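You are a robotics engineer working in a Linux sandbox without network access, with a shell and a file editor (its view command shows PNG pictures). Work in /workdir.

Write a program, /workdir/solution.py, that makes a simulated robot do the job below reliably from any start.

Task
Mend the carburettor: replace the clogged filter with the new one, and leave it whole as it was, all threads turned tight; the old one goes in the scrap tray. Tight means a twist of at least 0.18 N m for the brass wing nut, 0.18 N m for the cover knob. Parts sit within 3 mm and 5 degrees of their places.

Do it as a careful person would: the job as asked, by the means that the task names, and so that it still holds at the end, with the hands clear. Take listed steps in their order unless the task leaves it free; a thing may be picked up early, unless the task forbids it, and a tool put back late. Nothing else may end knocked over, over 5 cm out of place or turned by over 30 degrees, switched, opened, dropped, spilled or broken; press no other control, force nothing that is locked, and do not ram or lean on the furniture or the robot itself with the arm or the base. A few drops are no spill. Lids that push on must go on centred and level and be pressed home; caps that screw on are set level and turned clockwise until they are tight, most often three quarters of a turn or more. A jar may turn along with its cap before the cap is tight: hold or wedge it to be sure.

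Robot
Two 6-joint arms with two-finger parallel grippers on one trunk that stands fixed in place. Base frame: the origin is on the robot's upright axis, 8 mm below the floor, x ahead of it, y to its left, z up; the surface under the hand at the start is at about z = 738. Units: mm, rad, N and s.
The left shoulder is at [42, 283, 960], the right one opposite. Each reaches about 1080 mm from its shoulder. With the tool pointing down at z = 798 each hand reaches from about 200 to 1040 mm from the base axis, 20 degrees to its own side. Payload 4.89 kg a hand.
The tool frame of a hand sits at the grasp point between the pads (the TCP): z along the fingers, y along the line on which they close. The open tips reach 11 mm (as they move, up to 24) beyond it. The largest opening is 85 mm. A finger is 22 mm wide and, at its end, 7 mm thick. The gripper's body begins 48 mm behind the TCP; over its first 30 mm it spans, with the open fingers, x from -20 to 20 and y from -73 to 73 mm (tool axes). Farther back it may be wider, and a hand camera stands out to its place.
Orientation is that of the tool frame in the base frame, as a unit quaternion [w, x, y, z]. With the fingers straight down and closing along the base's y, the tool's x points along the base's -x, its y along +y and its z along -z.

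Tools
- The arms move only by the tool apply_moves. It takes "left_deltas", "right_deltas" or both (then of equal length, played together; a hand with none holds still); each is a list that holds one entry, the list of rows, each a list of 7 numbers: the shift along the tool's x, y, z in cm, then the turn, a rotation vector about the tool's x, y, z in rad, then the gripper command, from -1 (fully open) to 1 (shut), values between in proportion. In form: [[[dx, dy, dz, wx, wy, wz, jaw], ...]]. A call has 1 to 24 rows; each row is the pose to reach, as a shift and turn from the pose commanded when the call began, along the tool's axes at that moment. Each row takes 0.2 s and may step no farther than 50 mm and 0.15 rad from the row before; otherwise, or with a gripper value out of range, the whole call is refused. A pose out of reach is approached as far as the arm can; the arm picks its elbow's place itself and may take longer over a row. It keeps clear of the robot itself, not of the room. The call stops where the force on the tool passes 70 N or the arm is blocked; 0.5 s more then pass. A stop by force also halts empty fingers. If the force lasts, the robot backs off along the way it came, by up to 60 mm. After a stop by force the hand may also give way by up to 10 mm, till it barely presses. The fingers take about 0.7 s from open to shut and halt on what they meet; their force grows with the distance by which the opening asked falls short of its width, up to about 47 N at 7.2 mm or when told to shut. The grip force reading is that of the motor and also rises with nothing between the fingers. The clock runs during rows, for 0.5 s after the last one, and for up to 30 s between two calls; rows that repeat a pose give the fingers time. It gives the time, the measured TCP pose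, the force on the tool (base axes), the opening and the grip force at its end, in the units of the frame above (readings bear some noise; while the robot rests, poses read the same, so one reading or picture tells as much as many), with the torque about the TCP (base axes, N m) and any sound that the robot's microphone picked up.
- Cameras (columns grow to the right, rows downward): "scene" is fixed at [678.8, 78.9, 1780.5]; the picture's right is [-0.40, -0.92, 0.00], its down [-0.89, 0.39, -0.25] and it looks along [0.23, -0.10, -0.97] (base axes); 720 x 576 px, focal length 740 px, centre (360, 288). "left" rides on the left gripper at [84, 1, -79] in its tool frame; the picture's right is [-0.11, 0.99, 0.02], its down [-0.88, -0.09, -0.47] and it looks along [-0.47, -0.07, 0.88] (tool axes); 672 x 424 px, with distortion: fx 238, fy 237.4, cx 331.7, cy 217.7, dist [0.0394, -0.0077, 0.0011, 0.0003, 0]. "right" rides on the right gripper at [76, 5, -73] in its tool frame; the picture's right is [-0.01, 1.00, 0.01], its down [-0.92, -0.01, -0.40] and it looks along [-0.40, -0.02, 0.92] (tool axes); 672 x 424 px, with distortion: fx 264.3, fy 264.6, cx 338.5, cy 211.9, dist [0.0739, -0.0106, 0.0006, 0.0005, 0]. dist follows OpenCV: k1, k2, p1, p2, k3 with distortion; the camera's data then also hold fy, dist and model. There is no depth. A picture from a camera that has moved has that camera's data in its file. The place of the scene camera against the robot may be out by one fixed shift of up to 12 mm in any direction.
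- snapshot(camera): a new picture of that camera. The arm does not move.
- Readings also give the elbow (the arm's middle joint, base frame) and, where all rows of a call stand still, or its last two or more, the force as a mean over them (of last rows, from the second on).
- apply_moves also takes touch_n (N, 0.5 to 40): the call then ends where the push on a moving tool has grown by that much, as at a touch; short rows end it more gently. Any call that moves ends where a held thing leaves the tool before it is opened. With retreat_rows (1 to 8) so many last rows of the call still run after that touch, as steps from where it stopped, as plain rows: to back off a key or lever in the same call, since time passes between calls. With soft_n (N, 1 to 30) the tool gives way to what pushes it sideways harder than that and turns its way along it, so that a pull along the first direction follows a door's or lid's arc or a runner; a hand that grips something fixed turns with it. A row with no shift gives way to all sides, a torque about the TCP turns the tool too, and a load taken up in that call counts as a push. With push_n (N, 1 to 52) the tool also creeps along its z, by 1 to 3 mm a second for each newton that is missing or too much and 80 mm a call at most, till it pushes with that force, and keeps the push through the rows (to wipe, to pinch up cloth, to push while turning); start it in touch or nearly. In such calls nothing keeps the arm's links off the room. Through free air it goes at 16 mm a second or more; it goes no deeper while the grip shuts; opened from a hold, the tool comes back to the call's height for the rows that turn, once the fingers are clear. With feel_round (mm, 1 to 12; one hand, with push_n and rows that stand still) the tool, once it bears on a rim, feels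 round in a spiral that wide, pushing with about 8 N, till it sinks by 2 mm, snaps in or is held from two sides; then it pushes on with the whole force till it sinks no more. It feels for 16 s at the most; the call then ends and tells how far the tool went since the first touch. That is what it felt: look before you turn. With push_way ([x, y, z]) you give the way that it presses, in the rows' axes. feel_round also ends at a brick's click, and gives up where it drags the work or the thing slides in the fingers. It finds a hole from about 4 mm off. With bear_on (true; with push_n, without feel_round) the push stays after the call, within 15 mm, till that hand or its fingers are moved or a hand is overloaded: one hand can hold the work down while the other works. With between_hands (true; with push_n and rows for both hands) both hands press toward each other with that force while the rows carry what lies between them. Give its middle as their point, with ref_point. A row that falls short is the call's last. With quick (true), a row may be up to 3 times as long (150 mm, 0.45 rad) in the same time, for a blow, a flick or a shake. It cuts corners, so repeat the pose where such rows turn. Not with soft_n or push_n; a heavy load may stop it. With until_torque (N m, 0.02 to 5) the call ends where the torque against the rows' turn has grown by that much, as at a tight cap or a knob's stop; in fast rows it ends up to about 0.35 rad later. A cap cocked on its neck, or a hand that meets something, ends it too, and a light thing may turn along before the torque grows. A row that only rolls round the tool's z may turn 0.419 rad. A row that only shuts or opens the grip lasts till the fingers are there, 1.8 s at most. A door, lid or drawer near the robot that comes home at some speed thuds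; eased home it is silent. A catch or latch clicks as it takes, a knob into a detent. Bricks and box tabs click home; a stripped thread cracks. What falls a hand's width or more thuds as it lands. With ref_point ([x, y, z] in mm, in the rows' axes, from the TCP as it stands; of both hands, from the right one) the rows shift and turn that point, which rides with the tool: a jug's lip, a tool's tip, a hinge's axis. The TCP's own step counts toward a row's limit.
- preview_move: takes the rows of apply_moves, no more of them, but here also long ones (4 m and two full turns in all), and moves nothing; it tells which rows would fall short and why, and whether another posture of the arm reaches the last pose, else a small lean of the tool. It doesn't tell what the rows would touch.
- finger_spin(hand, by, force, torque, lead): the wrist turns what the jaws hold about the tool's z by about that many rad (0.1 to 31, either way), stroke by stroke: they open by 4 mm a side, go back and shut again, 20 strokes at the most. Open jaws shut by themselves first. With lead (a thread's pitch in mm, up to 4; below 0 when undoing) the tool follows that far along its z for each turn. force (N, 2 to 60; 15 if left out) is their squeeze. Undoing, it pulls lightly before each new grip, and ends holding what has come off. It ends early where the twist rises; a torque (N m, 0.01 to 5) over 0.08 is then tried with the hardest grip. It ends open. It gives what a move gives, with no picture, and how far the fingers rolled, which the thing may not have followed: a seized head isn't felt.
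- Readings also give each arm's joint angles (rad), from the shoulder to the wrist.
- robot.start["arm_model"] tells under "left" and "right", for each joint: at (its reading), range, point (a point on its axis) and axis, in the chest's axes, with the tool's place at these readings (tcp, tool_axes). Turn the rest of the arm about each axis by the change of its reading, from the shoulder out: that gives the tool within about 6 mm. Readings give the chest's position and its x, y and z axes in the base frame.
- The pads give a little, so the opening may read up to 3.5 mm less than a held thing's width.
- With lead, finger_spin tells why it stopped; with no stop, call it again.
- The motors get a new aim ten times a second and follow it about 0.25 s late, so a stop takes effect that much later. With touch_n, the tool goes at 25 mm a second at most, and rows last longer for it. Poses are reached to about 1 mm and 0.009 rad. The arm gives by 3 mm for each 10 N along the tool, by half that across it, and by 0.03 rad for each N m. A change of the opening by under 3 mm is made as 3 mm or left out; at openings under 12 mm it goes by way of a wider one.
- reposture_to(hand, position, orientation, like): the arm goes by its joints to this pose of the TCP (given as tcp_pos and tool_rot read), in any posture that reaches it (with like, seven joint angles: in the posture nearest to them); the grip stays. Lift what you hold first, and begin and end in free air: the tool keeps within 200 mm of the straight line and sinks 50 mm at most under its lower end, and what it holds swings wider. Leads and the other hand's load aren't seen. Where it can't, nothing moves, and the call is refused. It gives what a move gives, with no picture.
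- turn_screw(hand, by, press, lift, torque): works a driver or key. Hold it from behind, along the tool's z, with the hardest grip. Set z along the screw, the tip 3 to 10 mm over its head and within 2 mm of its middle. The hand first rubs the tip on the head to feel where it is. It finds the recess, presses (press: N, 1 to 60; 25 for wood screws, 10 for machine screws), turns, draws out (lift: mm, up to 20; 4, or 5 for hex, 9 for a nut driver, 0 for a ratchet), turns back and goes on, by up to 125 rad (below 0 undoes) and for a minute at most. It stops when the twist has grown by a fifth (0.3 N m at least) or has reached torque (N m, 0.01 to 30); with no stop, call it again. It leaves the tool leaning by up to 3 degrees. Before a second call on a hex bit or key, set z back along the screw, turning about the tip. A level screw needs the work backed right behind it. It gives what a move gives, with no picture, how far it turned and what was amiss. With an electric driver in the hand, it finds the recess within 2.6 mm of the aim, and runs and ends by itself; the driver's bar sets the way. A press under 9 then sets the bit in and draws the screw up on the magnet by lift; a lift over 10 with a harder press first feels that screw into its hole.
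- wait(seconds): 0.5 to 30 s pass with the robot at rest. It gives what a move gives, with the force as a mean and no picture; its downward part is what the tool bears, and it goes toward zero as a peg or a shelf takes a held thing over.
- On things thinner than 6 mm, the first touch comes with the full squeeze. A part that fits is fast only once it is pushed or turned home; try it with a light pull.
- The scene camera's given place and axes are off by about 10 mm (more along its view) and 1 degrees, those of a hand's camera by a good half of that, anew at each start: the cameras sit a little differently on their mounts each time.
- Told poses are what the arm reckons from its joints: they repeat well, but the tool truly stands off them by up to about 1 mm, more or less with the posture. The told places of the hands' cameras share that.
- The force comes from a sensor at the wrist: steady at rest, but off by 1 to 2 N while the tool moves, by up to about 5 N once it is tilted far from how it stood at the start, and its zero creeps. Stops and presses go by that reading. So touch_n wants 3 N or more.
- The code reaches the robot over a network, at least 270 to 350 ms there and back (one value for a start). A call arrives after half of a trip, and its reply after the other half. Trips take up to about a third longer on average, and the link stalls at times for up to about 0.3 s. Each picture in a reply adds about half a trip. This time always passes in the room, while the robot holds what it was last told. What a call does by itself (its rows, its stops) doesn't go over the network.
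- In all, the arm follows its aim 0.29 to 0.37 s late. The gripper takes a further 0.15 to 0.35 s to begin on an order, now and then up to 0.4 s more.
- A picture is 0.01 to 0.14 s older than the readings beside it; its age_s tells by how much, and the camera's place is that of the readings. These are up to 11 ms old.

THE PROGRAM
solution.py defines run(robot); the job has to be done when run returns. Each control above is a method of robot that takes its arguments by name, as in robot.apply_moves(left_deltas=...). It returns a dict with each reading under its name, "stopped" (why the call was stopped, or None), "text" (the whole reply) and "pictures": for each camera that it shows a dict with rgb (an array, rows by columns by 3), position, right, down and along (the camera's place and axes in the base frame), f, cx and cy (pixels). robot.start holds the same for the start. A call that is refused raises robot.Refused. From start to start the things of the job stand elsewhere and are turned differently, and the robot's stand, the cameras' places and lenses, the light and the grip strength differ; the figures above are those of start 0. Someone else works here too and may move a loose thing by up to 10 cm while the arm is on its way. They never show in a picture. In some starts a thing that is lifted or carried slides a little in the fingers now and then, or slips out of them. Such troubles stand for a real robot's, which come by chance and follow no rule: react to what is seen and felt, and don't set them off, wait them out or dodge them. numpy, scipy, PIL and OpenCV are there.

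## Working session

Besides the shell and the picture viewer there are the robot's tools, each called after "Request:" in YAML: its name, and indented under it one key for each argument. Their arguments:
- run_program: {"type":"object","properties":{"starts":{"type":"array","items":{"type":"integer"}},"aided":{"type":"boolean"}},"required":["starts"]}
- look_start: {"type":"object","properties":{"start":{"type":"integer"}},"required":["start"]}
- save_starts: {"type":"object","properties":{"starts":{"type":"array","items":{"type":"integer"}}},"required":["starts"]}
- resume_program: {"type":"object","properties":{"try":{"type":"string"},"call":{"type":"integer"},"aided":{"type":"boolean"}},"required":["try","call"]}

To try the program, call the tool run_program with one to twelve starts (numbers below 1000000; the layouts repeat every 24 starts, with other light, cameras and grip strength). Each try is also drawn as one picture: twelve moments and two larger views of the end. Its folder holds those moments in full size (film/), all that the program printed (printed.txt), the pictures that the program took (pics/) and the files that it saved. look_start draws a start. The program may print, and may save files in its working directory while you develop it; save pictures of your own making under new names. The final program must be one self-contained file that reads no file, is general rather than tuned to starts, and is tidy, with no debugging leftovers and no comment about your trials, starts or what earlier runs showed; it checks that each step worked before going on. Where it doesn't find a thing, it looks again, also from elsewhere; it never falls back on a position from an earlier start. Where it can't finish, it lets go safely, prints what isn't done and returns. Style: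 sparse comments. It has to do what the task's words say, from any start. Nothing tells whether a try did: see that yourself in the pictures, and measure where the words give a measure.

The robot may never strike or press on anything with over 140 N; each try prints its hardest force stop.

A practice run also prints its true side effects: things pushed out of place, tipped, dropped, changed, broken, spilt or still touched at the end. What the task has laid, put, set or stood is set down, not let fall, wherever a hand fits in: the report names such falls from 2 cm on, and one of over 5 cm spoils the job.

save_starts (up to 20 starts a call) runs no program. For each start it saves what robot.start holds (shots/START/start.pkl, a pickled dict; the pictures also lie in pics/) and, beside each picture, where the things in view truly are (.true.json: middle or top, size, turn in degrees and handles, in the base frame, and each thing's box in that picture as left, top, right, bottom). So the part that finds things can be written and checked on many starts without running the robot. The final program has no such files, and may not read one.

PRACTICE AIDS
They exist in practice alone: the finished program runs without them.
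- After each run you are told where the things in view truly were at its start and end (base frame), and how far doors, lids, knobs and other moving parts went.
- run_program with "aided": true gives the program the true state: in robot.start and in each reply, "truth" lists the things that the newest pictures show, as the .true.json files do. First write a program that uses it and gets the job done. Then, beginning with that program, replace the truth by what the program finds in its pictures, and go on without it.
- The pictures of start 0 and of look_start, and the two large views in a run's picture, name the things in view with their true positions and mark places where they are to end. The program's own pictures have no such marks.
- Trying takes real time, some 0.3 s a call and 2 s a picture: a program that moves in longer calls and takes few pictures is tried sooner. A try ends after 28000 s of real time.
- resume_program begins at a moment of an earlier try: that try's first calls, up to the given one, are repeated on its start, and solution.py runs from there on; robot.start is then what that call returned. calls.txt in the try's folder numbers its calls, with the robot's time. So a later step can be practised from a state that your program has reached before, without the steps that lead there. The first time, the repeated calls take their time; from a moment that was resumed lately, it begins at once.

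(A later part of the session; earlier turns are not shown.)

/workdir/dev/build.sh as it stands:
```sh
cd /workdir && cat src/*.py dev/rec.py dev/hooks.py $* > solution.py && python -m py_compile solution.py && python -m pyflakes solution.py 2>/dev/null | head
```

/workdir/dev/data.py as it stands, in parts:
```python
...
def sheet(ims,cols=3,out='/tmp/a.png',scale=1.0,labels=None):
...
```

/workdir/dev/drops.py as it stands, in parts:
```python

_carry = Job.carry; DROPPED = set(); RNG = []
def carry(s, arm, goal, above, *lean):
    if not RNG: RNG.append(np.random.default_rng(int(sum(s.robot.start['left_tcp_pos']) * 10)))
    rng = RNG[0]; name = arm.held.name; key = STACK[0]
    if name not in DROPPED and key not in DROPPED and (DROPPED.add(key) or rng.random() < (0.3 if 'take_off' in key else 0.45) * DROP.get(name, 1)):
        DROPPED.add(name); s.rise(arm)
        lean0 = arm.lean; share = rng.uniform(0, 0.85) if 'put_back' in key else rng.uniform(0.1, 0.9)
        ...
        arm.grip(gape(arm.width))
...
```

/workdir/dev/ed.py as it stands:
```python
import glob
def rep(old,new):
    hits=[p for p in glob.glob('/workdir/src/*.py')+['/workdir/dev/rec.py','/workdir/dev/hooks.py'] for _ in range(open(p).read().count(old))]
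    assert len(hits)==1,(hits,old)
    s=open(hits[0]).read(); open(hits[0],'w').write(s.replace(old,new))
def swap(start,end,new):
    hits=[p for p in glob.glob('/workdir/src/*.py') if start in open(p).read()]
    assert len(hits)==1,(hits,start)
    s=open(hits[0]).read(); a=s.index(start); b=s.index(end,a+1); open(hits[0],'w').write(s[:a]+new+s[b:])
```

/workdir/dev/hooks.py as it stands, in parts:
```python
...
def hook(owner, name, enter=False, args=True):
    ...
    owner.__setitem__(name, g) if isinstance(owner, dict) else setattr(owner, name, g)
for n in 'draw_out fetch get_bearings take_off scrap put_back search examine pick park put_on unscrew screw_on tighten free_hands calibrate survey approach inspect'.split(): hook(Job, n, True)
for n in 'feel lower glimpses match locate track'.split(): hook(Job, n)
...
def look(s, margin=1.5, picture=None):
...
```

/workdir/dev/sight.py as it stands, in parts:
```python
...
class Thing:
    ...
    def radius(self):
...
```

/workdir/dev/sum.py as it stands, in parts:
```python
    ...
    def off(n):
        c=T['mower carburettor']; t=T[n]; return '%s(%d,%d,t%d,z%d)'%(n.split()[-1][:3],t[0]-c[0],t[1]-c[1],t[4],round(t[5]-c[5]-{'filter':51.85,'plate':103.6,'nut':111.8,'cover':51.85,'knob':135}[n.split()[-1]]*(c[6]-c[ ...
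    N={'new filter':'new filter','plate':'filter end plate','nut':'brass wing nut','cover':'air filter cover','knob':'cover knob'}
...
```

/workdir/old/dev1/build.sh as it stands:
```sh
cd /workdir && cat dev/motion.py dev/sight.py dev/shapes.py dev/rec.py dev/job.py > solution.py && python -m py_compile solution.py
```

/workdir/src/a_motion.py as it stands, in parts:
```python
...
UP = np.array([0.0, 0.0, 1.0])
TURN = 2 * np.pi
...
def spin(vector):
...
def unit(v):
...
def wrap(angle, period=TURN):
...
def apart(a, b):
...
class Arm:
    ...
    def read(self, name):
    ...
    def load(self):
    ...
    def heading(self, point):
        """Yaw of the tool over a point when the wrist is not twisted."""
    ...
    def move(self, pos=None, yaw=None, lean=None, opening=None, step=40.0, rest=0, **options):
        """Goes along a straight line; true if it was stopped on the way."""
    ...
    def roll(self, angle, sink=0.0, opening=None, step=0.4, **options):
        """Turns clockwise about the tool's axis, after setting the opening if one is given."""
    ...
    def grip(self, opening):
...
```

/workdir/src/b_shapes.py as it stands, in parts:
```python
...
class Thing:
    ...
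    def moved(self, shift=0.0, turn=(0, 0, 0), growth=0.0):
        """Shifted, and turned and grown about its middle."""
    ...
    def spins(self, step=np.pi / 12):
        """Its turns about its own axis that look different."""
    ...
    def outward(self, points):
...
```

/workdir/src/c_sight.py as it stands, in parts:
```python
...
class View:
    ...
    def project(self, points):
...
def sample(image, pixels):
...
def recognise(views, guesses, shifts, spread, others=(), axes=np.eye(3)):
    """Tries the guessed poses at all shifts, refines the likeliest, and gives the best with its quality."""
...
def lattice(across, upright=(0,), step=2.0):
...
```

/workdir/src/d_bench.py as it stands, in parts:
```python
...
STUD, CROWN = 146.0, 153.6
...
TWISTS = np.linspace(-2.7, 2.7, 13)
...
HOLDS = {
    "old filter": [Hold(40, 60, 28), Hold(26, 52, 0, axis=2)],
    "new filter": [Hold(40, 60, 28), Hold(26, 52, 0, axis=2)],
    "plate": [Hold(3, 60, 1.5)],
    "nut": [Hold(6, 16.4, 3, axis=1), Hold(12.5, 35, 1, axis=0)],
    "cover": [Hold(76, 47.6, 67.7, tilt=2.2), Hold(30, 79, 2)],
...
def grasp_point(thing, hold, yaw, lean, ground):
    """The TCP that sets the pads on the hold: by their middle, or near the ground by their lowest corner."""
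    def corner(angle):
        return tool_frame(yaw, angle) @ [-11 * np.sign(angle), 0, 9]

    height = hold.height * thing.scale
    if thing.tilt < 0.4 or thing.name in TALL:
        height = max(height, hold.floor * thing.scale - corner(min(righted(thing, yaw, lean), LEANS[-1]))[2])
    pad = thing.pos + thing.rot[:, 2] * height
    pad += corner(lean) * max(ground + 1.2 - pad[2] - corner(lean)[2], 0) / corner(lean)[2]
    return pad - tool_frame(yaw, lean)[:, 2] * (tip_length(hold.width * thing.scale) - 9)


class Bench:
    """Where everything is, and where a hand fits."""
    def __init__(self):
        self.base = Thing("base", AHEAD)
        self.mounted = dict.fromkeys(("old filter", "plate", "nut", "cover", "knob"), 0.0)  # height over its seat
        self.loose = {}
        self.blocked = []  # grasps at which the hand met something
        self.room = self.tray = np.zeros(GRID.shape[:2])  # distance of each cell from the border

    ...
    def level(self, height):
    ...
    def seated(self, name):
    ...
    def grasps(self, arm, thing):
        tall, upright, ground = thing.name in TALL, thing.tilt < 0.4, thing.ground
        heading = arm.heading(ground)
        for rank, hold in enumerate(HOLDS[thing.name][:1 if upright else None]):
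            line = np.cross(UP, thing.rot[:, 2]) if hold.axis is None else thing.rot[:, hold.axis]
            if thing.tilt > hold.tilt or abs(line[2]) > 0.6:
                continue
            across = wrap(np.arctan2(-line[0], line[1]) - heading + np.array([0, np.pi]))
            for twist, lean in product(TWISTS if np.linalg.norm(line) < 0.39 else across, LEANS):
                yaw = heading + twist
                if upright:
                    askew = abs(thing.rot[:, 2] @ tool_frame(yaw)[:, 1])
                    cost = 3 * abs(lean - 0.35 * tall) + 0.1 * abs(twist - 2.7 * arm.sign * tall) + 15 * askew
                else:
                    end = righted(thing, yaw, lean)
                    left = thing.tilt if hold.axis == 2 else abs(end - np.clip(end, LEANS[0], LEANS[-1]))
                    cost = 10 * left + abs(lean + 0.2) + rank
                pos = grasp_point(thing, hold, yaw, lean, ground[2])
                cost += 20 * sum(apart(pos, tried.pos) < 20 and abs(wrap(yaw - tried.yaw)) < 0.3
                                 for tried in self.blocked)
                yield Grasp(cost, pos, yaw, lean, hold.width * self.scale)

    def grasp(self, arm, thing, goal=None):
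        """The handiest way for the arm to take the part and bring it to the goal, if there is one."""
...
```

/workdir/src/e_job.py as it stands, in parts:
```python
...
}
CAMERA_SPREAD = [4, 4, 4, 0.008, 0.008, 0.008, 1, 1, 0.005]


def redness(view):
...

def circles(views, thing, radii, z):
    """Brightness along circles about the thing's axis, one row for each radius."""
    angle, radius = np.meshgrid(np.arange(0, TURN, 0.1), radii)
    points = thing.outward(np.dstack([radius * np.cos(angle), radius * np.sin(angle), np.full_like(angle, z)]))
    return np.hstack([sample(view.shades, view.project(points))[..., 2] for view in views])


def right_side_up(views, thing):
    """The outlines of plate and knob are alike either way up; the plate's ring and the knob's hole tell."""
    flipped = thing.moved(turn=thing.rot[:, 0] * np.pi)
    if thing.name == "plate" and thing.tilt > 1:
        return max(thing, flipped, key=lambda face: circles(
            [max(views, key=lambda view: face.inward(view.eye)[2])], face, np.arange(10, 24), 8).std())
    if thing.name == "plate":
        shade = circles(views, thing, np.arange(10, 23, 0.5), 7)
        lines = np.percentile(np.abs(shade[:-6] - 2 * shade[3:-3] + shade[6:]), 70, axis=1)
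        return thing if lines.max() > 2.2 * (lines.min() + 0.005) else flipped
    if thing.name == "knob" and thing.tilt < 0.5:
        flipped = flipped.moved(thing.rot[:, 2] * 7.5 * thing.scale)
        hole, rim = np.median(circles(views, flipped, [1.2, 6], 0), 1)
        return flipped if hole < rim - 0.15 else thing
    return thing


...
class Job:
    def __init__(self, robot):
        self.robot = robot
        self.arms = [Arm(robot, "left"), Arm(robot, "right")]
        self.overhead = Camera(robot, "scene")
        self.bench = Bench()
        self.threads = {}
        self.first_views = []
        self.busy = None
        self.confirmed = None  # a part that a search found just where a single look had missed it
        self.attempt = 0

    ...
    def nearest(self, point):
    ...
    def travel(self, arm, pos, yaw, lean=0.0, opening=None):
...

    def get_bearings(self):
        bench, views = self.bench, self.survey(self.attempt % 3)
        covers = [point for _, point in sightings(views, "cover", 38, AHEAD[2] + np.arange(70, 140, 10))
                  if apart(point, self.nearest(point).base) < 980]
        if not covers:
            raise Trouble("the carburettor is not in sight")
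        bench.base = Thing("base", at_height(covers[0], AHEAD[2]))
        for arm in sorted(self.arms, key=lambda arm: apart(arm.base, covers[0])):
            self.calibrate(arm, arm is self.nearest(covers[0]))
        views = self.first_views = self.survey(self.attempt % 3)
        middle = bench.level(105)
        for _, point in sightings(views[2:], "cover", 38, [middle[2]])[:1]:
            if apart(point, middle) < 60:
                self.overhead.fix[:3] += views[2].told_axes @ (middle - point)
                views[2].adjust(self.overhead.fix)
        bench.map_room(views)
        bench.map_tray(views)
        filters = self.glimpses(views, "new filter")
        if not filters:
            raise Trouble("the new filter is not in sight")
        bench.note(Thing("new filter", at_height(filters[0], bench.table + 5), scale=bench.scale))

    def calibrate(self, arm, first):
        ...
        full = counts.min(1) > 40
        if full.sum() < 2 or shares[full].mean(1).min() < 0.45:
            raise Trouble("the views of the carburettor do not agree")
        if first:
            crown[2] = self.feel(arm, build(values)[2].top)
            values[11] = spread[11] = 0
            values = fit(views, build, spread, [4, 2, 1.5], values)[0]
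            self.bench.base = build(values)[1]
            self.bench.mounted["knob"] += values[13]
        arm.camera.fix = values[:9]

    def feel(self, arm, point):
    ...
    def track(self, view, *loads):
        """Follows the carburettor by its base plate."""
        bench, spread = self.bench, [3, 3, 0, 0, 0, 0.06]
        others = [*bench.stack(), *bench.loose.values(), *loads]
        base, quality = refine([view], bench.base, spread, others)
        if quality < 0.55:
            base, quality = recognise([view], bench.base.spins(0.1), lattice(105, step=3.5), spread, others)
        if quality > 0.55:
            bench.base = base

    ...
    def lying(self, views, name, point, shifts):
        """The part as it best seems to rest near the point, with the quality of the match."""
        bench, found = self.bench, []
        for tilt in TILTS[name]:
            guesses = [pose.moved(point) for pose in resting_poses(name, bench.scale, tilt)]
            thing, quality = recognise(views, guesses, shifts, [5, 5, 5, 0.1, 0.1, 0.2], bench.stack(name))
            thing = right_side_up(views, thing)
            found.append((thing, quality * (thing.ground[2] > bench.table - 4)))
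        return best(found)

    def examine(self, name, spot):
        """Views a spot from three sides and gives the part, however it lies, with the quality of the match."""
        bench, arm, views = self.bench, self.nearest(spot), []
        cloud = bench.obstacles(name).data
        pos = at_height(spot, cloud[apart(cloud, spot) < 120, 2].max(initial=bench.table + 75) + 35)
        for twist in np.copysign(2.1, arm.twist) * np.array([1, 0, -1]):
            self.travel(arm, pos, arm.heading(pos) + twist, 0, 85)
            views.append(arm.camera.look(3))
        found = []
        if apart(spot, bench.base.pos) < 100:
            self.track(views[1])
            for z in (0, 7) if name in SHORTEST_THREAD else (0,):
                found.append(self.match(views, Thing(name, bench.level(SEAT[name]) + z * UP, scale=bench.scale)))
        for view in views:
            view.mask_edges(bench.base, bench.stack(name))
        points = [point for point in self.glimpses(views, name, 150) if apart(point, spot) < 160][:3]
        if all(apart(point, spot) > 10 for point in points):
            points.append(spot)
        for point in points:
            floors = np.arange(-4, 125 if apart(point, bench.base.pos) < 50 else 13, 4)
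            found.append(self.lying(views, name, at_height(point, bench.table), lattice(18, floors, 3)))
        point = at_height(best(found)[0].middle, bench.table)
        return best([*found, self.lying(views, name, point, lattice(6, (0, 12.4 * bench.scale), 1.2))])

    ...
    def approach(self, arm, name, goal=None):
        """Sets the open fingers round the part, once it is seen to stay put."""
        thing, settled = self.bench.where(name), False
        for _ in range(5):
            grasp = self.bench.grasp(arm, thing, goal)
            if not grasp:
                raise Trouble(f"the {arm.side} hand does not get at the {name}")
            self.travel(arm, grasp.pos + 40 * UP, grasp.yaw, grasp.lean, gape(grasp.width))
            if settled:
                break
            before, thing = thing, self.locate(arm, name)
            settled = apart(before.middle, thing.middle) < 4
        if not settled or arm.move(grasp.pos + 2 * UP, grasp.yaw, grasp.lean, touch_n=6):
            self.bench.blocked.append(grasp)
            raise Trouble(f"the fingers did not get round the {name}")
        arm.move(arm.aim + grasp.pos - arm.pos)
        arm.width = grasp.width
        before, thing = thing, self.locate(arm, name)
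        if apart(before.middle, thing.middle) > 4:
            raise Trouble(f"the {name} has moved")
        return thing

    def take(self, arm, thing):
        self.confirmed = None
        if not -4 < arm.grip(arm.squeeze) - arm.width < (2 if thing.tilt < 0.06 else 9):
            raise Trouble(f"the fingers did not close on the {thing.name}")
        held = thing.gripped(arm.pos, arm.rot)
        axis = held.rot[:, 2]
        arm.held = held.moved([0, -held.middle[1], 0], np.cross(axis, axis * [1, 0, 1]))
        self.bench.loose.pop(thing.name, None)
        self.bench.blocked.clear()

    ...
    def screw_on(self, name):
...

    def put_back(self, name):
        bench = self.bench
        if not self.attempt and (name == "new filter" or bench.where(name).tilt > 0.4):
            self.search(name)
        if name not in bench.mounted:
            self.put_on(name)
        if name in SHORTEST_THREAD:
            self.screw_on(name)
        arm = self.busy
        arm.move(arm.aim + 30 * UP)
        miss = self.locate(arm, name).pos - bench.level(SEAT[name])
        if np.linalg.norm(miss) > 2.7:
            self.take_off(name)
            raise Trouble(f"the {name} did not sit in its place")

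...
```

```bash
cd /workdir && python - <<'EOF'
exec(open('/workdir/dev/ex.py').read())
ims=[]
for st in (209,211,213,216):
    S=load('runs/032_start%d'%st); L=[s for s in S if 'calibrate' in s['tag']]
    fixd={s['cam']:s['fix'] for s in S if 'fix' in s}; base=TH(L[8]['base']); b=Bench(); b.base=base; c=b.seated('cover')
    t=np.radians(L[6]['T']['air filter cover']['yaw'])
    a,z=np.meshgrid(t+np.arange(0,TURN,TURN/360),np.arange(56,0,-0.5))
    P=c.outward(np.dstack([39.4*np.cos(a),39.4*np.sin(a),z])); N=np.dstack([np.cos(a),np.sin(a),0*a])
    for s in L[1:6]:
        v=V(dict(s,fix=fixd[s['cam']])); f=np.sum(N*unit(v.eye-P),-1)
        ims.append((sample(v.rgb,v.project(P))*(f>0)[...,None]).astype('u1'))
sheet(ims,5)
EOF
```

```text
(no output)
```

View /tmp/a.png

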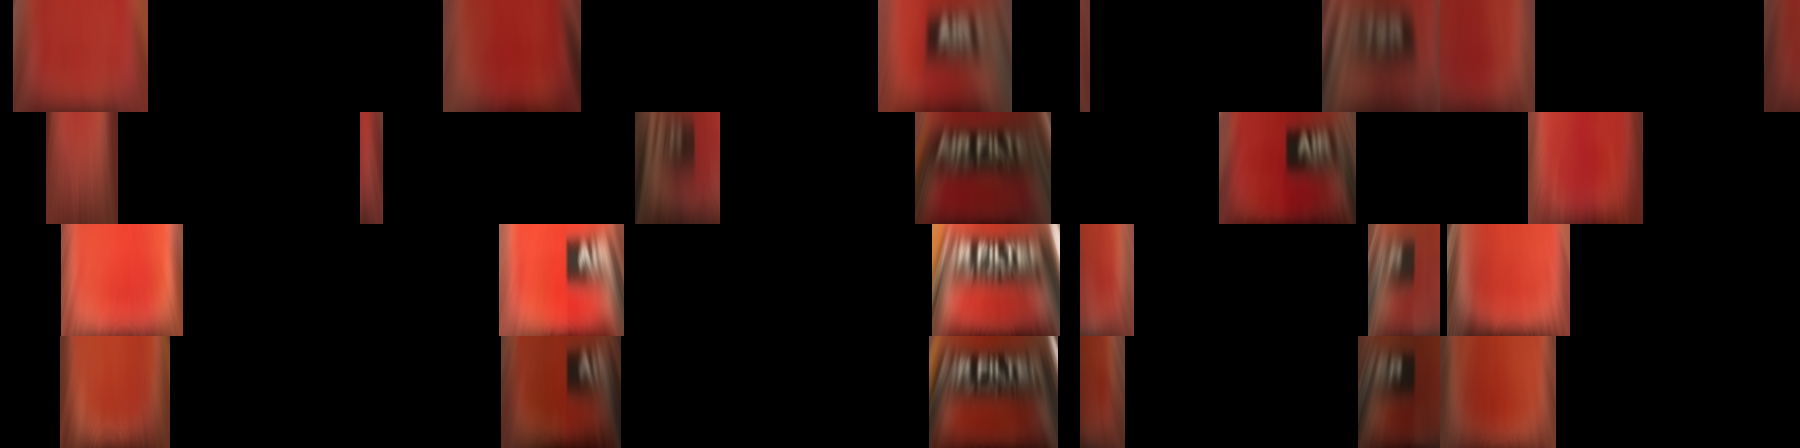

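```bash
cd /workdir && python - <<'EOF'
exec(open('dev/ed.py').read())
swap('def circles(','def right_side_up(','''def circles(views, thing, radii, z, shade=2):
    """Brightness, or another shade, along circles about the thing's axis; one row for each radius."""
    points = thing.outward(np.multiply.outer(radii, ROUND) + z * UP)
    return np.hstack([sample(view.shades, view.project(points))[..., shade] for view in views])


def label_bearing(views, cover):
    """The way in which the label on the cover's side faces, from views all round it."""
    frontal = np.argmax([ROUND @ unit(view.eye - cover.top) for view in views], 0)
    red = np.choose(frontal, circles(views, cover, [39.4], 39, 0).reshape(len(views), -1))
    x, y, _ = (red < np.percentile(red, (20, 70)).mean()) @ ROUND
    return np.arctan2(y, x)


''')
rep('''CAMERA_SPREAD = [4, 4, 4, 0.008, 0.008, 0.008, 1, 1, 0.005]
''','''CAMERA_SPREAD = [4, 4, 4, 0.008, 0.008, 0.008, 1, 1, 0.005]
ROUND = np.array([spin(UP * angle)[:, 0] for angle in np.linspace(0, TURN, 240, endpoint=False)])
''')
EOF
python - <<'EOF'
exec(open('/workdir/dev/ex.py').read())
for d in sorted(glob.glob('runs/03[23]_*')):
    S=load(d); L=[s for s in S if 'calibrate' in s['tag']]
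    fixd={s['cam']:s['fix'] for s in S if 'fix' in s}; base=TH(L[8]['base']); b=Bench(); b.base=base; c=b.seated('cover')
    t=np.radians(L[6]['T']['air filter cover']['yaw'])
    print(d,[(round(np.degrees(wrap(label_bearing([V(dict(s,fix=fixd[s['cam']])) for s in L[k:k+5]],c)-t))+90,1),round(max(apart(s['tool'][0],c.pos) for s in L[k:k+5]))) for k in (1,8)])
EOF
```

```text
runs/032_start209 [(np.float64(0.5), 9), (np.float64(114.2), 167)]
runs/032_start211 [(np.float64(-0.0), 31), (np.float64(-0.7), 13)]
runs/032_start212 [(np.float64(0.5), 5), (np.float64(0.5), 9)]
runs/032_start213 [(np.float64(0.8), 4), (np.float64(0.0), 46)]
runs/032_start214 [(np.float64(0.0), 12), (np.float64(-81.1), 147)]
runs/032_start215 [(np.float64(-1.0), 15), (np.float64(1.5), 94)]
runs/032_start216 [(np.float64(1.2), 12), (np.float64(1.2), 19)]
runs/032_start217 [(np.float64(0.2), 20), (np.float64(-4.8), 71)]
runs/032_start218 [(np.float64(-1.0), 12), (np.float64(0.5), 26)]
runs/032_start219 [(np.float64(0.8), 18), (np.float64(3.8), 1)]
runs/032_start220 [(np.float64(0.0), 12), (np.float64(0.0), 1)]
runs/032_start221 [(np.float64(0.0), 15), (np.float64(21.5), 59)]
runs/033_start212 [(np.float64(0.5), 5), (np.float64(0.5), 9)]
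runs/033_start222 [(np.float64(-0.5), 8), (np.float64(0.2), 25)]
runs/033_start223 [(np.float64(0.2), 12), (np.float64(3.4), 82)]
runs/033_start224 [(np.float64(1.2), 11), (np.float64(0.5), 2)]
runs/033_start225 [(np.float64(5.0), 6), (np.float64(4.0), 7)]
runs/033_start226 [(np.float64(0.3), 13), (np.float64(-75.8), 144)]
runs/033_start227 [(np.float64(0.5), 10), (np.float64(-0.3), 35)]
runs/033_start228 [(np.float64(0.5), 14), (np.float64(58.1), 137)]
runs/033_start229 [(np.float64(-0.3), 6), (np.float64(9.5), 61)]
runs/033_start230 [(np.float64(5.0), 25), (np.float64(-51.8), 110)]
runs/033_start231 [(np.float64(1.0), 16), (np.float64(1.0), 1)]
runs/033_start232 [(np.float64(1.7), 6), (np.float64(0.2), 25)]
```

```bash
cd /workdir && python - <<'EOF'
exec(open('dev/ed.py').read())
rep('''    x, y, _ = (red < np.percentile(red, (20, 70)).mean()) @ ROUND
    return np.arctan2(y, x)
''','''    return np.radians(ndimage.uniform_filter1d(red, LABEL_DEGREES, mode="wrap").argmin())
''')
rep('''np.linspace(0, TURN, 240, endpoint=False)])
''','''np.radians(range(360))])
LABEL_DEGREES = 127
''')
EOF
python - <<'EOF'
exec(open('/workdir/dev/ex.py').read())
R=[]
for d in sorted(glob.glob('runs/03[23]_*')+glob.glob('runs/02[89]_*')):
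    S=load(d); L=[s for s in S if 'calibrate' in s['tag']]
    fixd={s['cam']:s['fix'] for s in S if 'fix' in s}; base=TH(L[8]['base']); b=Bench(); b.base=base; c=b.seated('cover')
    t=np.radians(L[6]['T']['air filter cover']['yaw'])
    R.append(np.ravel([(round(np.degrees(wrap(label_bearing([V(dict(s,fix=fixd[s['cam']])) for s in L[k:k+5]],c)-t))+90,1),round(max(apart(s['tool'][0],c.pos) for s in L[k:k+5]))) for k in (1,8)]))
print(np.array(R).T.astype(int))
EOF
```

```text
[[  1   0   0   1   2   1   0   0   1   1   1   0   1   1   1   1   2   2   3   0   1   1   1   0   2   0   1   1   0   1   1   1   1   1   0   0   1   0   1   1   3   0   2   1   0   2   0   1]
 [ 15  19  13  10   9  11   9   5  15  17  11  13   8  13   8  11   8   6  10   5  15  12  12  13   9  31   5   4  12  15  12  20  12  18  12  15   5   8  12  11   6  13  10  14   6  25  16   6]
 [  1  -1   0   0   1   0   2   1   1   0   0   0   2   0   0 229   0   0 161   1   1  -1   0   0 165  -1   0   0 218   0   2   1   0   0   1  -2   0   0  -1   1   2 226   0 138  -1   2   1   1]
 [  2  60  26   1  33  60   1  13  18  71  26   2   1  26  82 144 108  24 169  13  19  71  26   2 167  13   9  46 147  94  19  71  26   1   1  59   9  25  82   2   7 144  35 137  61 110   1  25]]
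```

```bash
cd /workdir && python - <<'EOF'
exec(open('dev/ed.py').read())
rep('''    pad += corner(lean) * max(ground + 1.2 - pad[2] - corner(lean)[2], 0) / corner(lean)[2]
''','''    lowest = ground + (1.2 if thing.tilt < 0.4 else -0.2)
    pad += corner(lean) * max(lowest - pad[2] - corner(lean)[2], 0) / corner(lean)[2]
''')
rep('''        self.blocked = []  # grasps at which the hand met something
''','''        self.tried = []  # grasps since the last one that held
''')
rep('''                                 for tried in self.blocked)''','''                                 for tried in self.tried)''')
rep('''        if not settled or arm.move(grasp.pos + 2 * UP, grasp.yaw, grasp.lean, touch_n=6):
            self.bench.blocked.append(grasp)
''','''        self.bench.tried.append(grasp)
        if not settled or arm.move(grasp.pos + 2 * UP, grasp.yaw, grasp.lean, touch_n=6):
''')
rep('self.bench.blocked.clear()','self.bench.tried.clear()')
rep('''            base, quality = recognise([view], bench.base.spins(0.1), lattice(105, step=3.5), spread, others)
''','''            guesses = bench.base.moved(turn=-1.5 * UP).spins(0.1)
            base, quality = recognise([view], guesses, lattice(105, step=3.5), spread, others)
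''')
rep('''    def get_bearings(self):
''','''    def look_round(self, arm, pos, twists):
        views = []
        for twist in sorted(twists, reverse=bool(arm.twist > 0)):
            self.travel(arm, pos, arm.heading(pos) + twist, 0, 85)
            views.append(arm.camera.look(3))
        return views

    def get_bearings(self):
''')
rep('''        bench, arm, views = self.bench, self.nearest(spot), []
''','''        bench, found = self.bench, []
''')
rep('''        for twist in np.copysign(2.1, arm.twist) * np.array([1, 0, -1]):
            self.travel(arm, pos, arm.heading(pos) + twist, 0, 85)
            views.append(arm.camera.look(3))
        found = []
''','''        views = self.look_round(self.nearest(spot), pos, (-2.1, 0, 2.1))
''')
rep('''            self.bench.mounted["knob"] += values[13]
''','''            self.bench.mounted["knob"] += values[13]
            self.label = label_bearing(views[1:6], self.bench)
''')
rep('''        self.first_views = []
''','''        self.label = 0.0
        self.first_views = []
''')
swap('def label_bearing(','def right_side_up(','''def label_bearing(views, bench):
    """The way in which the cover's label faces against the base plate, from views all round it."""
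    cover = bench.seated("cover")
    frontal = np.argmax([ROUND @ unit(view.eye - cover.top) for view in views], 0)
    red = np.choose(frontal, circles(views, cover, [39.4], 39, 0).reshape(len(views), -1))
    return np.radians(ndimage.uniform_filter1d(red, LABEL_DEGREES, mode="wrap").argmin()) - bench.base.yaw


''')
rep('''    def put_back(self, name):
''','''    def turn_cover(self):
        """Turns the cover on its seat so that its label faces as it did."""
        bench, arm, hold = self.bench, self.nearest(self.bench.base.pos), HOLDS["cover"][0]
        for _ in range(3):
            views = self.look_round(arm, bench.level(CROWN) + 50 * UP, TWISTS[::3])
            self.track(views[2])
            miss = wrap(label_bearing(views, bench) - self.label)
            pos = grasp_point(bench.seated("cover"), hold, 0, 0, 0)
            self.travel(arm, pos + 40 * UP, arm.heading(pos) + miss / 2)
            if abs(miss) < 0.045 or arm.move(pos, touch_n=6):
                break
            arm.roll(miss, opening=hold.width * bench.scale - 4, step=0.2)
            arm.grip(85)

    def put_back(self, name):
''')
rep('''            self.screw_on(name)
        arm = self.busy
''','''            self.screw_on(name)
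        elif name == "cover":
            self.turn_cover()
        arm = self.busy
''')
rep("'draw_out fetch","'turn_cover draw_out fetch")
EOF
cat >> dev/hooks.py <<'EOF'
hook(globals(), 'label_bearing', args=False)
EOF
sed -i "s/c=T\['mower carburettor'\]; t=T\[n\]; return/c=T['mower carburettor']; t=T.get(n,[0]*7); return/" dev/sum.py
grep -n "tried" src/*.py; sed -i "s/DROP = .*/DROP = {'nut': 2.2, 'knob': 0.4, 'cover': 0.7, 'plate': 1.6, 'old filter': 0.5, 'new filter': 0.7}/" dev/drops.py;  sh dev/build.sh dev/drops.py
```

```text
src/a_motion.py:17:    """A step did not work out; it may be tried again."""
src/c_sight.py:221:    tried = []
src/c_sight.py:225:        tried.append((scores.max(), guess.moved(shifts[scores.argmax()])))
src/c_sight.py:226:    tried.sort(key=lambda entry: -entry[0])
src/c_sight.py:227:    return best(refine(views, thing, spread, others, axes) for _, thing in tried[:2 + len(tried) // 12])
src/d_bench.py:57:        self.tried = []  # grasps since the last one that held
src/d_bench.py:211:                cost += 20 * sum(apart(pos, tried.pos) < 20 and abs(wrap(yaw - tried.yaw)) < 0.3
src/d_bench.py:212:                                 for tried in self.tried)
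src/e_job.py:332:        self.bench.tried.append(grasp)
src/e_job.py:350:        self.bench.tried.clear()
```

Request:
run_program:
  starts: [230,233,234,235,236,237,238,239,240,241,242,243]
  aided: true

```text
start 230: the program ran to its end; ended at 2387 s after 876 calls; force stops 0; side effects: none; picture: runs/034_start230/film.png
truly, at the start (base frame, mm): mower carburettor middle [864.0, 186.0, 797.0], turned -65.0 degrees; new filter middle [908.0, 422.0, 760.0], turned -126.0 degrees; air filter cover middle [864.0, 186.0, 817.0], turned -65.0 degrees; cover knob middle [864.0, 186.0, 867.0], turned -65.0 degrees; scrap tray top [1001.0, -55.0, 729.0], turned -89.0 degrees; air cleaner board middle [952.0, 475.0, 730.0], turned -82.0 degrees
truly, at the end (base frame, mm): mower carburettor middle [869.0, 191.0, 797.0], turned 99.0 degrees; new filter middle [868.0, 191.0, 801.0], turned 105.0 degrees; filter end plate middle [869.0, 191.0, 831.0], turned 101.0 degrees; air filter cover middle [751.0, -148.0, 764.0], turned -124.0 degrees; brass wing nut middle [739.0, 85.0, 732.0], turned -36.0 degrees; cover knob middle [708.0, 92.0, 734.0], turned -89.0 degrees; clogged filter middle [984.0, -81.0, 755.0], turned 82.0 degrees; scrap tray top [1001.0, -55.0, 729.0], turned -89.0 degrees
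Trouble: the cover is not where it was
Trouble: the cover slipped out of the fingers
Trouble: the new filter slipped out of the fingers
Trouble: the plate slipped out of the fingers
Trouble: the nut slipped out of the fingers
Trouble: no hand gets at the nut
Trouble: no hand gets at the nut
Trouble: no hand gets at the nut
Trouble: the nut is not to be found
Trouble: no hand gets at the nut
Trouble: the nut is not to be found
Trouble: no hand gets at the nut
Trouble: no hand gets at the nut
Not done: put back nut
Not done: put back cover
Not done: put back knob

start 233: the program ran to its end; ended at 1351 s after 638 calls; force stops 0; side effects: none; picture: runs/034_start233/film.png
truly, at the start (base frame, mm): mower carburettor middle [909.0, 231.0, 791.0], turned -53.0 degrees; new filter middle [790.0, 398.0, 749.0], turned -140.0 degrees; air filter cover middle [909.0, 231.0, 809.0], turned -53.0 degrees; cover knob middle [909.0, 231.0, 855.0], turned -53.0 degrees; scrap tray top [1016.0, -29.0, 729.0], turned -110.0 degrees
truly, at the end (base frame, mm): mower carburettor middle [910.0, 232.0, 791.0], turned -53.0 degrees; air filter cover middle [910.0, 231.0, 809.0], turned -53.0 degrees; cover knob middle [910.0, 232.0, 855.0], turned 47.0 degrees; clogged filter middle [984.0, -45.0, 752.0], turned -69.0 degrees; scrap tray top [1016.0, -29.0, 729.0], turned -110.0 degrees
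Trouble: the nut is not where it was
Trouble: the new filter slipped out of the fingers
Trouble: the nut slipped out of the fingers
Trouble: the cover slipped out of the fingers
The filter is changed, both threads are tight, and the old filter is in the scrap tray.

start 234: the program ran to its end; ended at 1346 s after 675 calls; force stops 0; side effects: none; picture: runs/034_start234/film.png
truly, at the start (base frame, mm): mower carburettor middle [871.0, 108.0, 793.0], turned -70.0 degrees; new filter middle [984.0, 360.0, 758.0], turned 101.0 degrees; air filter cover middle [871.0, 108.0, 813.0], turned -70.0 degrees; cover knob middle [871.0, 108.0, 862.0], turned -150.0 degrees; scrap tray top [1031.0, -115.0, 727.0], turned -136.0 degrees
truly, at the end (base frame, mm): mower carburettor middle [871.0, 108.0, 793.0], turned -70.0 degrees; air filter cover middle [872.0, 109.0, 813.0], turned -69.0 degrees; cover knob middle [871.0, 108.0, 861.0], turned 175.0 degrees; clogged filter middle [1000.0, -121.0, 752.0], turned -63.0 degrees; scrap tray top [1031.0, -115.0, 727.0], turned -136.0 degrees
Trouble: the nut slipped out of the fingers
Trouble: the old filter slipped out of the fingers
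Trouble: the plate slipped out of the fingers
Trouble: the cover slipped out of the fingers
The filter is changed, both threads are tight, and the old filter is in the scrap tray.

start 235: the program ran to its end; ended at 2160 s after 668 calls; force stops 0; side effects: none; picture: runs/034_start235/film.png
truly, at the start (base frame, mm): mower carburettor middle [815.0, -95.0, 790.0], turned -72.0 degrees; new filter middle [873.0, 117.0, 755.0], turned 168.0 degrees; air filter cover middle [815.0, -95.0, 810.0], turned -72.0 degrees; cover knob middle [815.0, -95.0, 858.0], turned -72.0 degrees; scrap tray top [859.0, -389.0, 725.0], turned -110.0 degrees; scrap tray middle [859.0, -389.0, 735.0], turned -110.0 degrees
truly, at the end (base frame, mm): mower carburettor middle [815.0, -95.0, 790.0], turned -72.0 degrees; new filter middle [873.0, 117.0, 755.0], turned 168.0 degrees; filter end plate middle [815.0, -95.0, 823.0], turned -72.0 degrees; air filter cover middle [742.0, 69.0, 760.0], turned -60.0 degrees; brass wing nut middle [784.0, 44.0, 727.0], turned -162.0 degrees; cover knob middle [642.0, -126.0, 730.0], turned -113.0 degrees; clogged filter middle [815.0, -95.0, 795.0], turned -72.0 degrees; scrap tray top [859.0, -389.0, 725.0], turned -110.0 degrees
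Trouble: the nut slipped out of the fingers
Trouble: the nut is not to be found
Trouble: the nut is not to be found
Trouble: no hand gets at the nut
Trouble: no hand gets at the nut
Trouble: no hand gets at the nut
Trouble: the nut is not to be found
Trouble: no hand gets at the nut
Trouble: no hand gets at the nut
Not done: take off nut
Not done: take off plate
Not done: scrap old filter
Not done: put back new filter
Not done: put back plate
Not done: put back nut
Not done: put back cover
Not done: put back knob

start 236: the program ran to its end; ended at 1275 s after 582 calls; force stops 0; side effects: none; picture: runs/034_start236/film.png
truly, at the start (base frame, mm): mower carburettor middle [861.0, -9.0, 792.0], turned -110.0 degrees; new filter middle [879.0, 200.0, 755.0], turned -42.0 degrees; air filter cover middle [861.0, -9.0, 812.0], turned -110.0 degrees; cover knob middle [861.0, -9.0, 864.0], turned -132.0 degrees; scrap tray top [910.0, -268.0, 725.0], turned -127.0 degrees
truly, at the end (base frame, mm): mower carburettor middle [861.0, -9.0, 792.0], turned -110.0 degrees; air filter cover middle [861.0, -8.0, 812.0], turned -110.0 degrees; cover knob middle [861.0, -9.0, 862.0], turned 7.0 degrees; clogged filter middle [913.0, -264.0, 750.0], turned -127.0 degrees; scrap tray top [910.0, -268.0, 725.0], turned -127.0 degrees
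Trouble: the plate slipped out of the fingers
Trouble: the nut slipped out of the fingers
Trouble: the knob slipped out of the fingers
The filter is changed, both threads are tight, and the old filter is in the scrap tray.

start 237: the program ran to its end; ended at 1255 s after 605 calls; force stops 0; side effects: none; picture: runs/034_start237/film.png
truly, at the start (base frame, mm): mower carburettor middle [865.0, 68.0, 806.0], turned -111.0 degrees; new filter middle [842.0, 363.0, 766.0], turned 164.0 degrees; air filter cover middle [865.0, 68.0, 826.0], turned -111.0 degrees; cover knob middle [865.0, 68.0, 876.0], turned -111.0 degrees; scrap tray top [893.0, -168.0, 738.0], turned -105.0 degrees
truly, at the end (base frame, mm): mower carburettor middle [865.0, 68.0, 806.0], turned -111.0 degrees; air filter cover middle [865.0, 68.0, 826.0], turned -113.0 degrees; cover knob middle [865.0, 68.0, 876.0], turned -35.0 degrees; clogged filter middle [894.0, -169.0, 763.0], turned -126.0 degrees; scrap tray top [893.0, -168.0, 738.0], turned -105.0 degrees
Trouble: the nut slipped out of the fingers
Trouble: the plate slipped out of the fingers
Trouble: the knob slipped out of the fingers
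The filter is changed, both threads are tight, and the old filter is in the scrap tray.

start 238: the program ran to its end; ended at 2115 s after 957 calls; force stops 0; side effects: ac cover on the floor; picture: runs/034_start238/film.png
truly, at the start (base frame, mm): mower carburettor middle [882.0, 230.0, 799.0], turned -105.0 degrees; new filter middle [945.0, 466.0, 765.0], turned 163.0 degrees; air filter cover middle [882.0, 230.0, 818.0], turned -105.0 degrees; cover knob middle [882.0, 230.0, 866.0], turned 172.0 degrees; scrap tray top [1012.0, 13.0, 736.0], turned -94.0 degrees
truly, at the end (base frame, mm): mower carburettor middle [882.0, 230.0, 799.0], turned -105.0 degrees; new filter middle [882.0, 230.0, 803.0], turned 147.0 degrees; filter end plate middle [882.0, 230.0, 831.0], turned -109.0 degrees; air filter cover middle [178.0, 394.0, 39.0], turned 78.0 degrees; brass wing nut middle [882.0, 230.0, 843.0], turned -170.0 degrees; cover knob middle [792.0, 49.0, 740.0], turned 112.0 degrees; clogged filter middle [1007.0, 44.0, 760.0], turned 118.0 degrees; scrap tray top [1012.0, 9.0, 736.0], turned -92.0 degrees
Trouble: the nut slipped out of the fingers
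Trouble: the old filter slipped out of the fingers
Trouble: the old filter is not where it was
Trouble: the old filter is not where it was
Trouble: the old filter is not in the scrap tray
Trouble: the plate is not where it was
Trouble: the plate slipped out of the fingers
Trouble: the nut slipped out of the fingers
Trouble: the cover slipped out of the fingers
Trouble: the cover is not to be found
Trouble: the cover is not to be found
Trouble: the cover is not to be found
Trouble: the cover is not to be found
Trouble: the cover is not to be found
Trouble: the cover is not to be found
Trouble: the cover is not to be found
Trouble: the cover is not to be found
Not done: put back cover
Not done: put back knob

start 239: the program ran to its end; ended at 1143 s after 535 calls; force stops 0; side effects: none; picture: runs/034_start239/film.png
truly, at the start (base frame, mm): mower carburettor middle [870.0, 160.0, 787.0], turned -50.0 degrees; new filter middle [973.0, 351.0, 753.0], turned 128.0 degrees; air filter cover middle [870.0, 160.0, 805.0], turned -50.0 degrees; cover knob middle [870.0, 160.0, 853.0], turned 23.0 degrees; scrap tray top [1012.0, -96.0, 725.0], turned -83.0 degrees
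truly, at the end (base frame, mm): mower carburettor middle [871.0, 161.0, 787.0], turned -51.0 degrees; air filter cover middle [871.0, 161.0, 805.0], turned -51.0 degrees; cover knob middle [871.0, 161.0, 851.0], turned 128.0 degrees; clogged filter middle [995.0, -105.0, 748.0], turned -67.0 degrees; scrap tray top [1012.0, -96.0, 725.0], turned -83.0 degrees
Trouble: the knob slipped out of the fingers
Trouble: the nut slipped out of the fingers
Trouble: the plate slipped out of the fingers
The filter is changed, both threads are tight, and the old filter is in the scrap tray.

start 240: the program ran to its end; ended at 1831 s after 547 calls; force stops 0; side effects: ac knob on the floor; picture: runs/034_start240/film.png
truly, at the start (base frame, mm): mower carburettor middle [858.0, 23.0, 811.0], turned -107.0 degrees; new filter middle [864.0, 320.0, 773.0], turned -8.0 degrees; air filter cover middle [858.0, 23.0, 832.0], turned -107.0 degrees; cover knob middle [858.0, 23.0, 883.0], turned -107.0 degrees; scrap tray top [1010.0, -253.0, 742.0], turned -66.0 degrees
truly, at the end (base frame, mm): mower carburettor middle [858.0, 23.0, 811.0], turned -107.0 degrees; new filter middle [864.0, 320.0, 773.0], turned -8.0 degrees; air filter cover middle [858.0, 23.0, 832.0], turned -107.0 degrees; cover knob middle [1112.0, -1380.0, 25.0], turned 128.0 degrees; scrap tray top [1010.0, -253.0, 742.0], turned -66.0 degrees
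Trouble: the knob slipped out of the fingers
Trouble: the knob is not to be found
Trouble: the knob is not to be found
Trouble: the knob is not to be found
Trouble: the knob is not to be found
Trouble: the knob is not to be found
Trouble: the knob is not to be found
Trouble: the knob is not to be found
Trouble: the knob is not to be found
Not done: take off knob
Not done: take off cover
Not done: take off nut
Not done: take off plate
Not done: scrap old filter
Not done: put back new filter
Not done: put back plate
Not done: put back nut
Not done: put back cover
Not done: put back knob

start 241: the program ran to its end; ended at 1251 s after 589 calls; force stops 0; side effects: none; picture: runs/034_start241/film.png
truly, at the start (base frame, mm): mower carburettor middle [837.0, 160.0, 804.0], turned -61.0 degrees; new filter middle [755.0, 332.0, 761.0], turned -115.0 degrees; air filter cover middle [837.0, 160.0, 822.0], turned -61.0 degrees; cover knob middle [837.0, 160.0, 869.0], turned -61.0 degrees; scrap tray top [922.0, -103.0, 741.0], turned -71.0 degrees; air cleaner board middle [966.0, 389.0, 742.0], turned -96.0 degrees
truly, at the end (base frame, mm): mower carburettor middle [838.0, 160.0, 804.0], turned -62.0 degrees; air filter cover middle [838.0, 160.0, 822.0], turned -61.0 degrees; cover knob middle [838.0, 160.0, 869.0], turned 122.0 degrees; clogged filter middle [924.0, -106.0, 765.0], turned -78.0 degrees; scrap tray top [922.0, -103.0, 741.0], turned -71.0 degrees
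Trouble: the new filter slipped out of the fingers
Trouble: the nut slipped out of the fingers
The filter is changed, both threads are tight, and the old filter is in the scrap tray.

start 242: the program ran to its end; ended at 1983 s after 886 calls; force stops 0; side effects: none; picture: runs/034_start242/film.png
truly, at the start (base frame, mm): mower carburettor middle [864.0, 39.0, 795.0], turned -62.0 degrees; new filter middle [767.0, 289.0, 751.0], turned 83.0 degrees; air filter cover middle [864.0, 39.0, 814.0], turned -62.0 degrees; cover knob middle [864.0, 39.0, 862.0], turned -62.0 degrees; scrap tray top [914.0, -271.0, 731.0], turned -91.0 degrees
truly, at the end (base frame, mm): mower carburettor middle [866.0, 39.0, 795.0], turned -63.0 degrees; air filter cover middle [866.0, 39.0, 814.0], turned -61.0 degrees; cover knob middle [866.0, 39.0, 862.0], turned 65.0 degrees; clogged filter middle [922.0, -264.0, 755.0], turned -82.0 degrees; scrap tray top [915.0, -272.0, 731.0], turned -90.0 degrees
Trouble: the cover slipped out of the fingers
Trouble: the nut slipped out of the fingers
Trouble: the old filter is not in the scrap tray
Trouble: the new filter slipped out of the fingers
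Trouble: the plate slipped out of the fingers
Trouble: the fingers did not get round the nut
Trouble: the fingers did not get round the nut
Trouble: the fingers did not close on the nut
Trouble: the knob is not where it was
The filter is changed, both threads are tight, and the old filter is in the scrap tray.

start 243: the program ran to its end; ended at 1779 s after 834 calls; force stops 0; side effects: ac cover on the floor; picture: runs/034_start243/film.png
truly, at the start (base frame, mm): mower carburettor middle [781.0, -36.0, 808.0], turned -171.0 degrees; new filter middle [815.0, 154.0, 761.0], turned -98.0 degrees; air filter cover middle [781.0, -36.0, 828.0], turned -171.0 degrees; cover knob middle [781.0, -36.0, 880.0], turned 98.0 degrees; scrap tray top [967.0, -300.0, 739.0], turned -103.0 degrees
truly, at the end (base frame, mm): 
Trouble: the knob slipped out of the fingers
Trouble: the cover slipped out of the fingers
Trouble: the nut slipped out of the fingers
Trouble: the plate slipped out of the fingers
Trouble: the old filter slipped out of the fingers
Trouble: the new filter slipped out of the fingers
Trouble: the left hand fell short
Trouble: the cover slipped out of the fingers
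Trouble: the cover is not to be found
Trouble: the cover is not to be found
Trouble: the cover is not to be found
Trouble: the cover is not to be found
Trouble: the cover is not to be found
Trouble: the cover is not to be found
Trouble: the cover is not to be found
Trouble: the cover is not to be found
Not done: put back cover
Not done: put back knob
```

```bash
cd /workdir; python dev/sum.py 034; grep -nE "T mower|^> |TROUBLE|= steadying" runs/034_start230/log.txt | cut -c1-130 | head -60
```

```text
034_start230 tw [] holds 2 low 8 tr 13
034_start233 fil(0,1,t0,z0) pla(0,0,t0,z0) nut(0,0,t0,z1) cov(0,-1,t0,z0) kno(0,0,t0,z1) carb(1,1,y0) covyaw 0 tw [(13, 0.37, 0.5), (8, 0.38, 0.41)] holds 5 low 11 tr 4
034_start234 fil(0,1,t0,z0) pla(0,0,t0,z-1) nut(0,0,t0,z0) cov(1,1,t0,z0) kno(0,0,t0,z-1) carb(0,0,y0) covyaw 1 tw [(16, 0.5, 0.53), (6, 0.39, 0.42)] holds 4 low 10 tr 4
034_start235 tw [] holds 2 low 2 tr 9
034_start236 fil(0,1,t0,z0) pla(-1,0,t0,z0) nut(0,0,t0,z-1) cov(0,1,t0,z0) kno(0,0,t0,z0) carb(0,0,y0) covyaw 0 tw [(12, 0.36, 0.44), (8, 0.54, 0.61)] holds 4 low 10 tr 3
034_start237 fil(0,1,t0,z0) pla(0,0,t0,z1) nut(0,0,t0,z0) cov(0,0,t0,z0) kno(0,0,t0,z1) carb(0,0,y0) covyaw -2 tw [(10, 0.4, 0.47), (5, 0.43, 0.44)] holds 4 low 11 tr 3
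034_start238 fil(0,0,t0,z0) pla(0,0,t0,z-1) nut(0,0,t0,z0) cov(-704,164,t90,z-790) kno(-90,-181,t0,z-125) carb(0,0,y0) covyaw -177 tw [(5, 0.39, 0.41)] holds 3 low 10 tr 17
034_start239 fil(0,0,t0,z-1) pla(0,0,t0,z0) nut(0,0,t0,z0) cov(0,0,t0,z-1) kno(0,0,t0,z1) carb(1,1,y0) covyaw 0 tw [(12, 0.45, 0.46), (8, 0.41, 0.42)] holds 4 low 8 tr 3
034_start240 tw [] holds 1 low 0 tr 9
034_start241 fil(0,-1,t0,z0) pla(1,-1,t0,z0) nut(0,0,t0,z0) cov(0,0,t0,z0) kno(0,0,t0,z0) carb(1,0,y0) covyaw 0 tw [(12, 0.4, 0.47), (7, 0.42, 0.61)] holds 4 low 12 tr 2
034_start242 fil(0,0,t0,z0) pla(0,0,t0,z-1) nut(0,0,t0,z0) cov(0,0,t0,z0) kno(0,0,t0,z0) carb(2,0,y0) covyaw 1 tw [(10, 0.48, 0.59), (9, 0.46, 0.61)] holds 4 low 14 tr 9
034_start243 fil(32,184,t0,z122) pla(-179,-15,t180,z-104) nut(-86,89,t127,z-117) cov(-221,245,t88,z-62) kno(-23,220,t180,z-135) carb(0,0,y0) covyaw 36 tw [(12, 0.35, 0.42)] holds 3 low 6 tr 16
1:> get_bearings()
4:      T mower carburettor [864, 186, 797] yaw -65 tilt 0 [725, 868]
94:> take_off(knob)
109:= steadying(right) ([757.81  11.15 889.17] [833.47 106.87 761.92] -2.24 0.95)
185:> take_off(cover)
193:TROUBLE Trouble the cover is not where it was in ['take_off(cover)', 'pick(cover)', 'approach(left cover None)', 'locate(left 
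194:> free_hands()
195:> search(cover)
251:> take_off(cover)
280:TROUBLE Trouble the cover slipped out of the fingers in ['take_off(cover)', 'park(left)']
281:> free_hands()
282:> search(cover)
404:> take_off(cover)
405:> take_off(nut)
423:= steadying(right) ([662.6  195.54 889.17] [783.58 211.34 761.92] 3.27 0.95)
519:      T mower carburettor [867, 193, 797] yaw 102 tilt 0 [725, 868]
525:      T mower carburettor [867, 191, 797] yaw 99 tilt 0 [725, 868]
532:      T mower carburettor [868, 191, 797] yaw 99 tilt 0 [725, 868]
567:      T mower carburettor [869, 191, 797] yaw 99 tilt 0 [725, 868]
590:> take_off(plate)
628:> scrap(old filter)
682:> put_back(new filter)
747:TROUBLE Trouble the new filter slipped out of the fingers in ['put_back(new filter)', 'put_on(new filter)']
748:> free_hands()
749:> search(new filter)
819:> put_back(new filter)
916:> put_back(plate)
942:TROUBLE Trouble the plate slipped out of the fingers in ['put_back(plate)', 'put_on(plate)']
943:> free_hands()
944:> search(plate)
998:> put_back(plate)
1055:> put_back(nut)
1084:TROUBLE Trouble the nut slipped out of the fingers in ['put_back(nut)', 'put_on(nut)']
1085:> free_hands()
1086:> search(nut)
1594:> put_back(nut)
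1609:TROUBLE Trouble no hand gets at the nut in ['put_back(nut)', 'put_on(nut)', 'fetch(nut [869.5  190.91 869.29])', 'pick(nut)']
1610:> free_hands()
1613:> search(nut)
1727:> put_back(nut)
1740:TROUBLE Trouble no hand gets at the nut in ['put_back(nut)', 'put_on(nut)', 'fetch(nut [869.5  190.91 869.29])', 'pick(nut)']
1741:> free_hands()
1744:> search(nut)
2118:> put_back(nut)
2131:TROUBLE Trouble no hand gets at the nut in ['put_back(nut)', 'put_on(nut)', 'fetch(nut [869.21 190.91 869.29])', 'pick(nut)']
2132:> free_hands()
2135:> search(nut)
3044:TROUBLE Trouble the nut is not to be found in ['search(nut)']
3045:> free_hands()
3047:> search(nut)
3296:> put_back(nut)
3308:TROUBLE Trouble no hand gets at the nut in ['put_back(nut)', 'put_on(nut)', 'fetch(nut [869.25 190.78 869.29])', 'pick(nut)']
3309:> free_hands()
3312:> search(nut)
4176:TROUBLE Trouble the nut is not to be found in ['search(nut)']
4177:> free_hands()
4178:> search(nut)
4402:> put_back(nut)
4415:TROUBLE Trouble no hand gets at the nut in ['put_back(nut)', 'put_on(nut)', 'fetch(nut [869.26 190.83 869.29])', 'pick(nut)']
4416:> free_hands()
```

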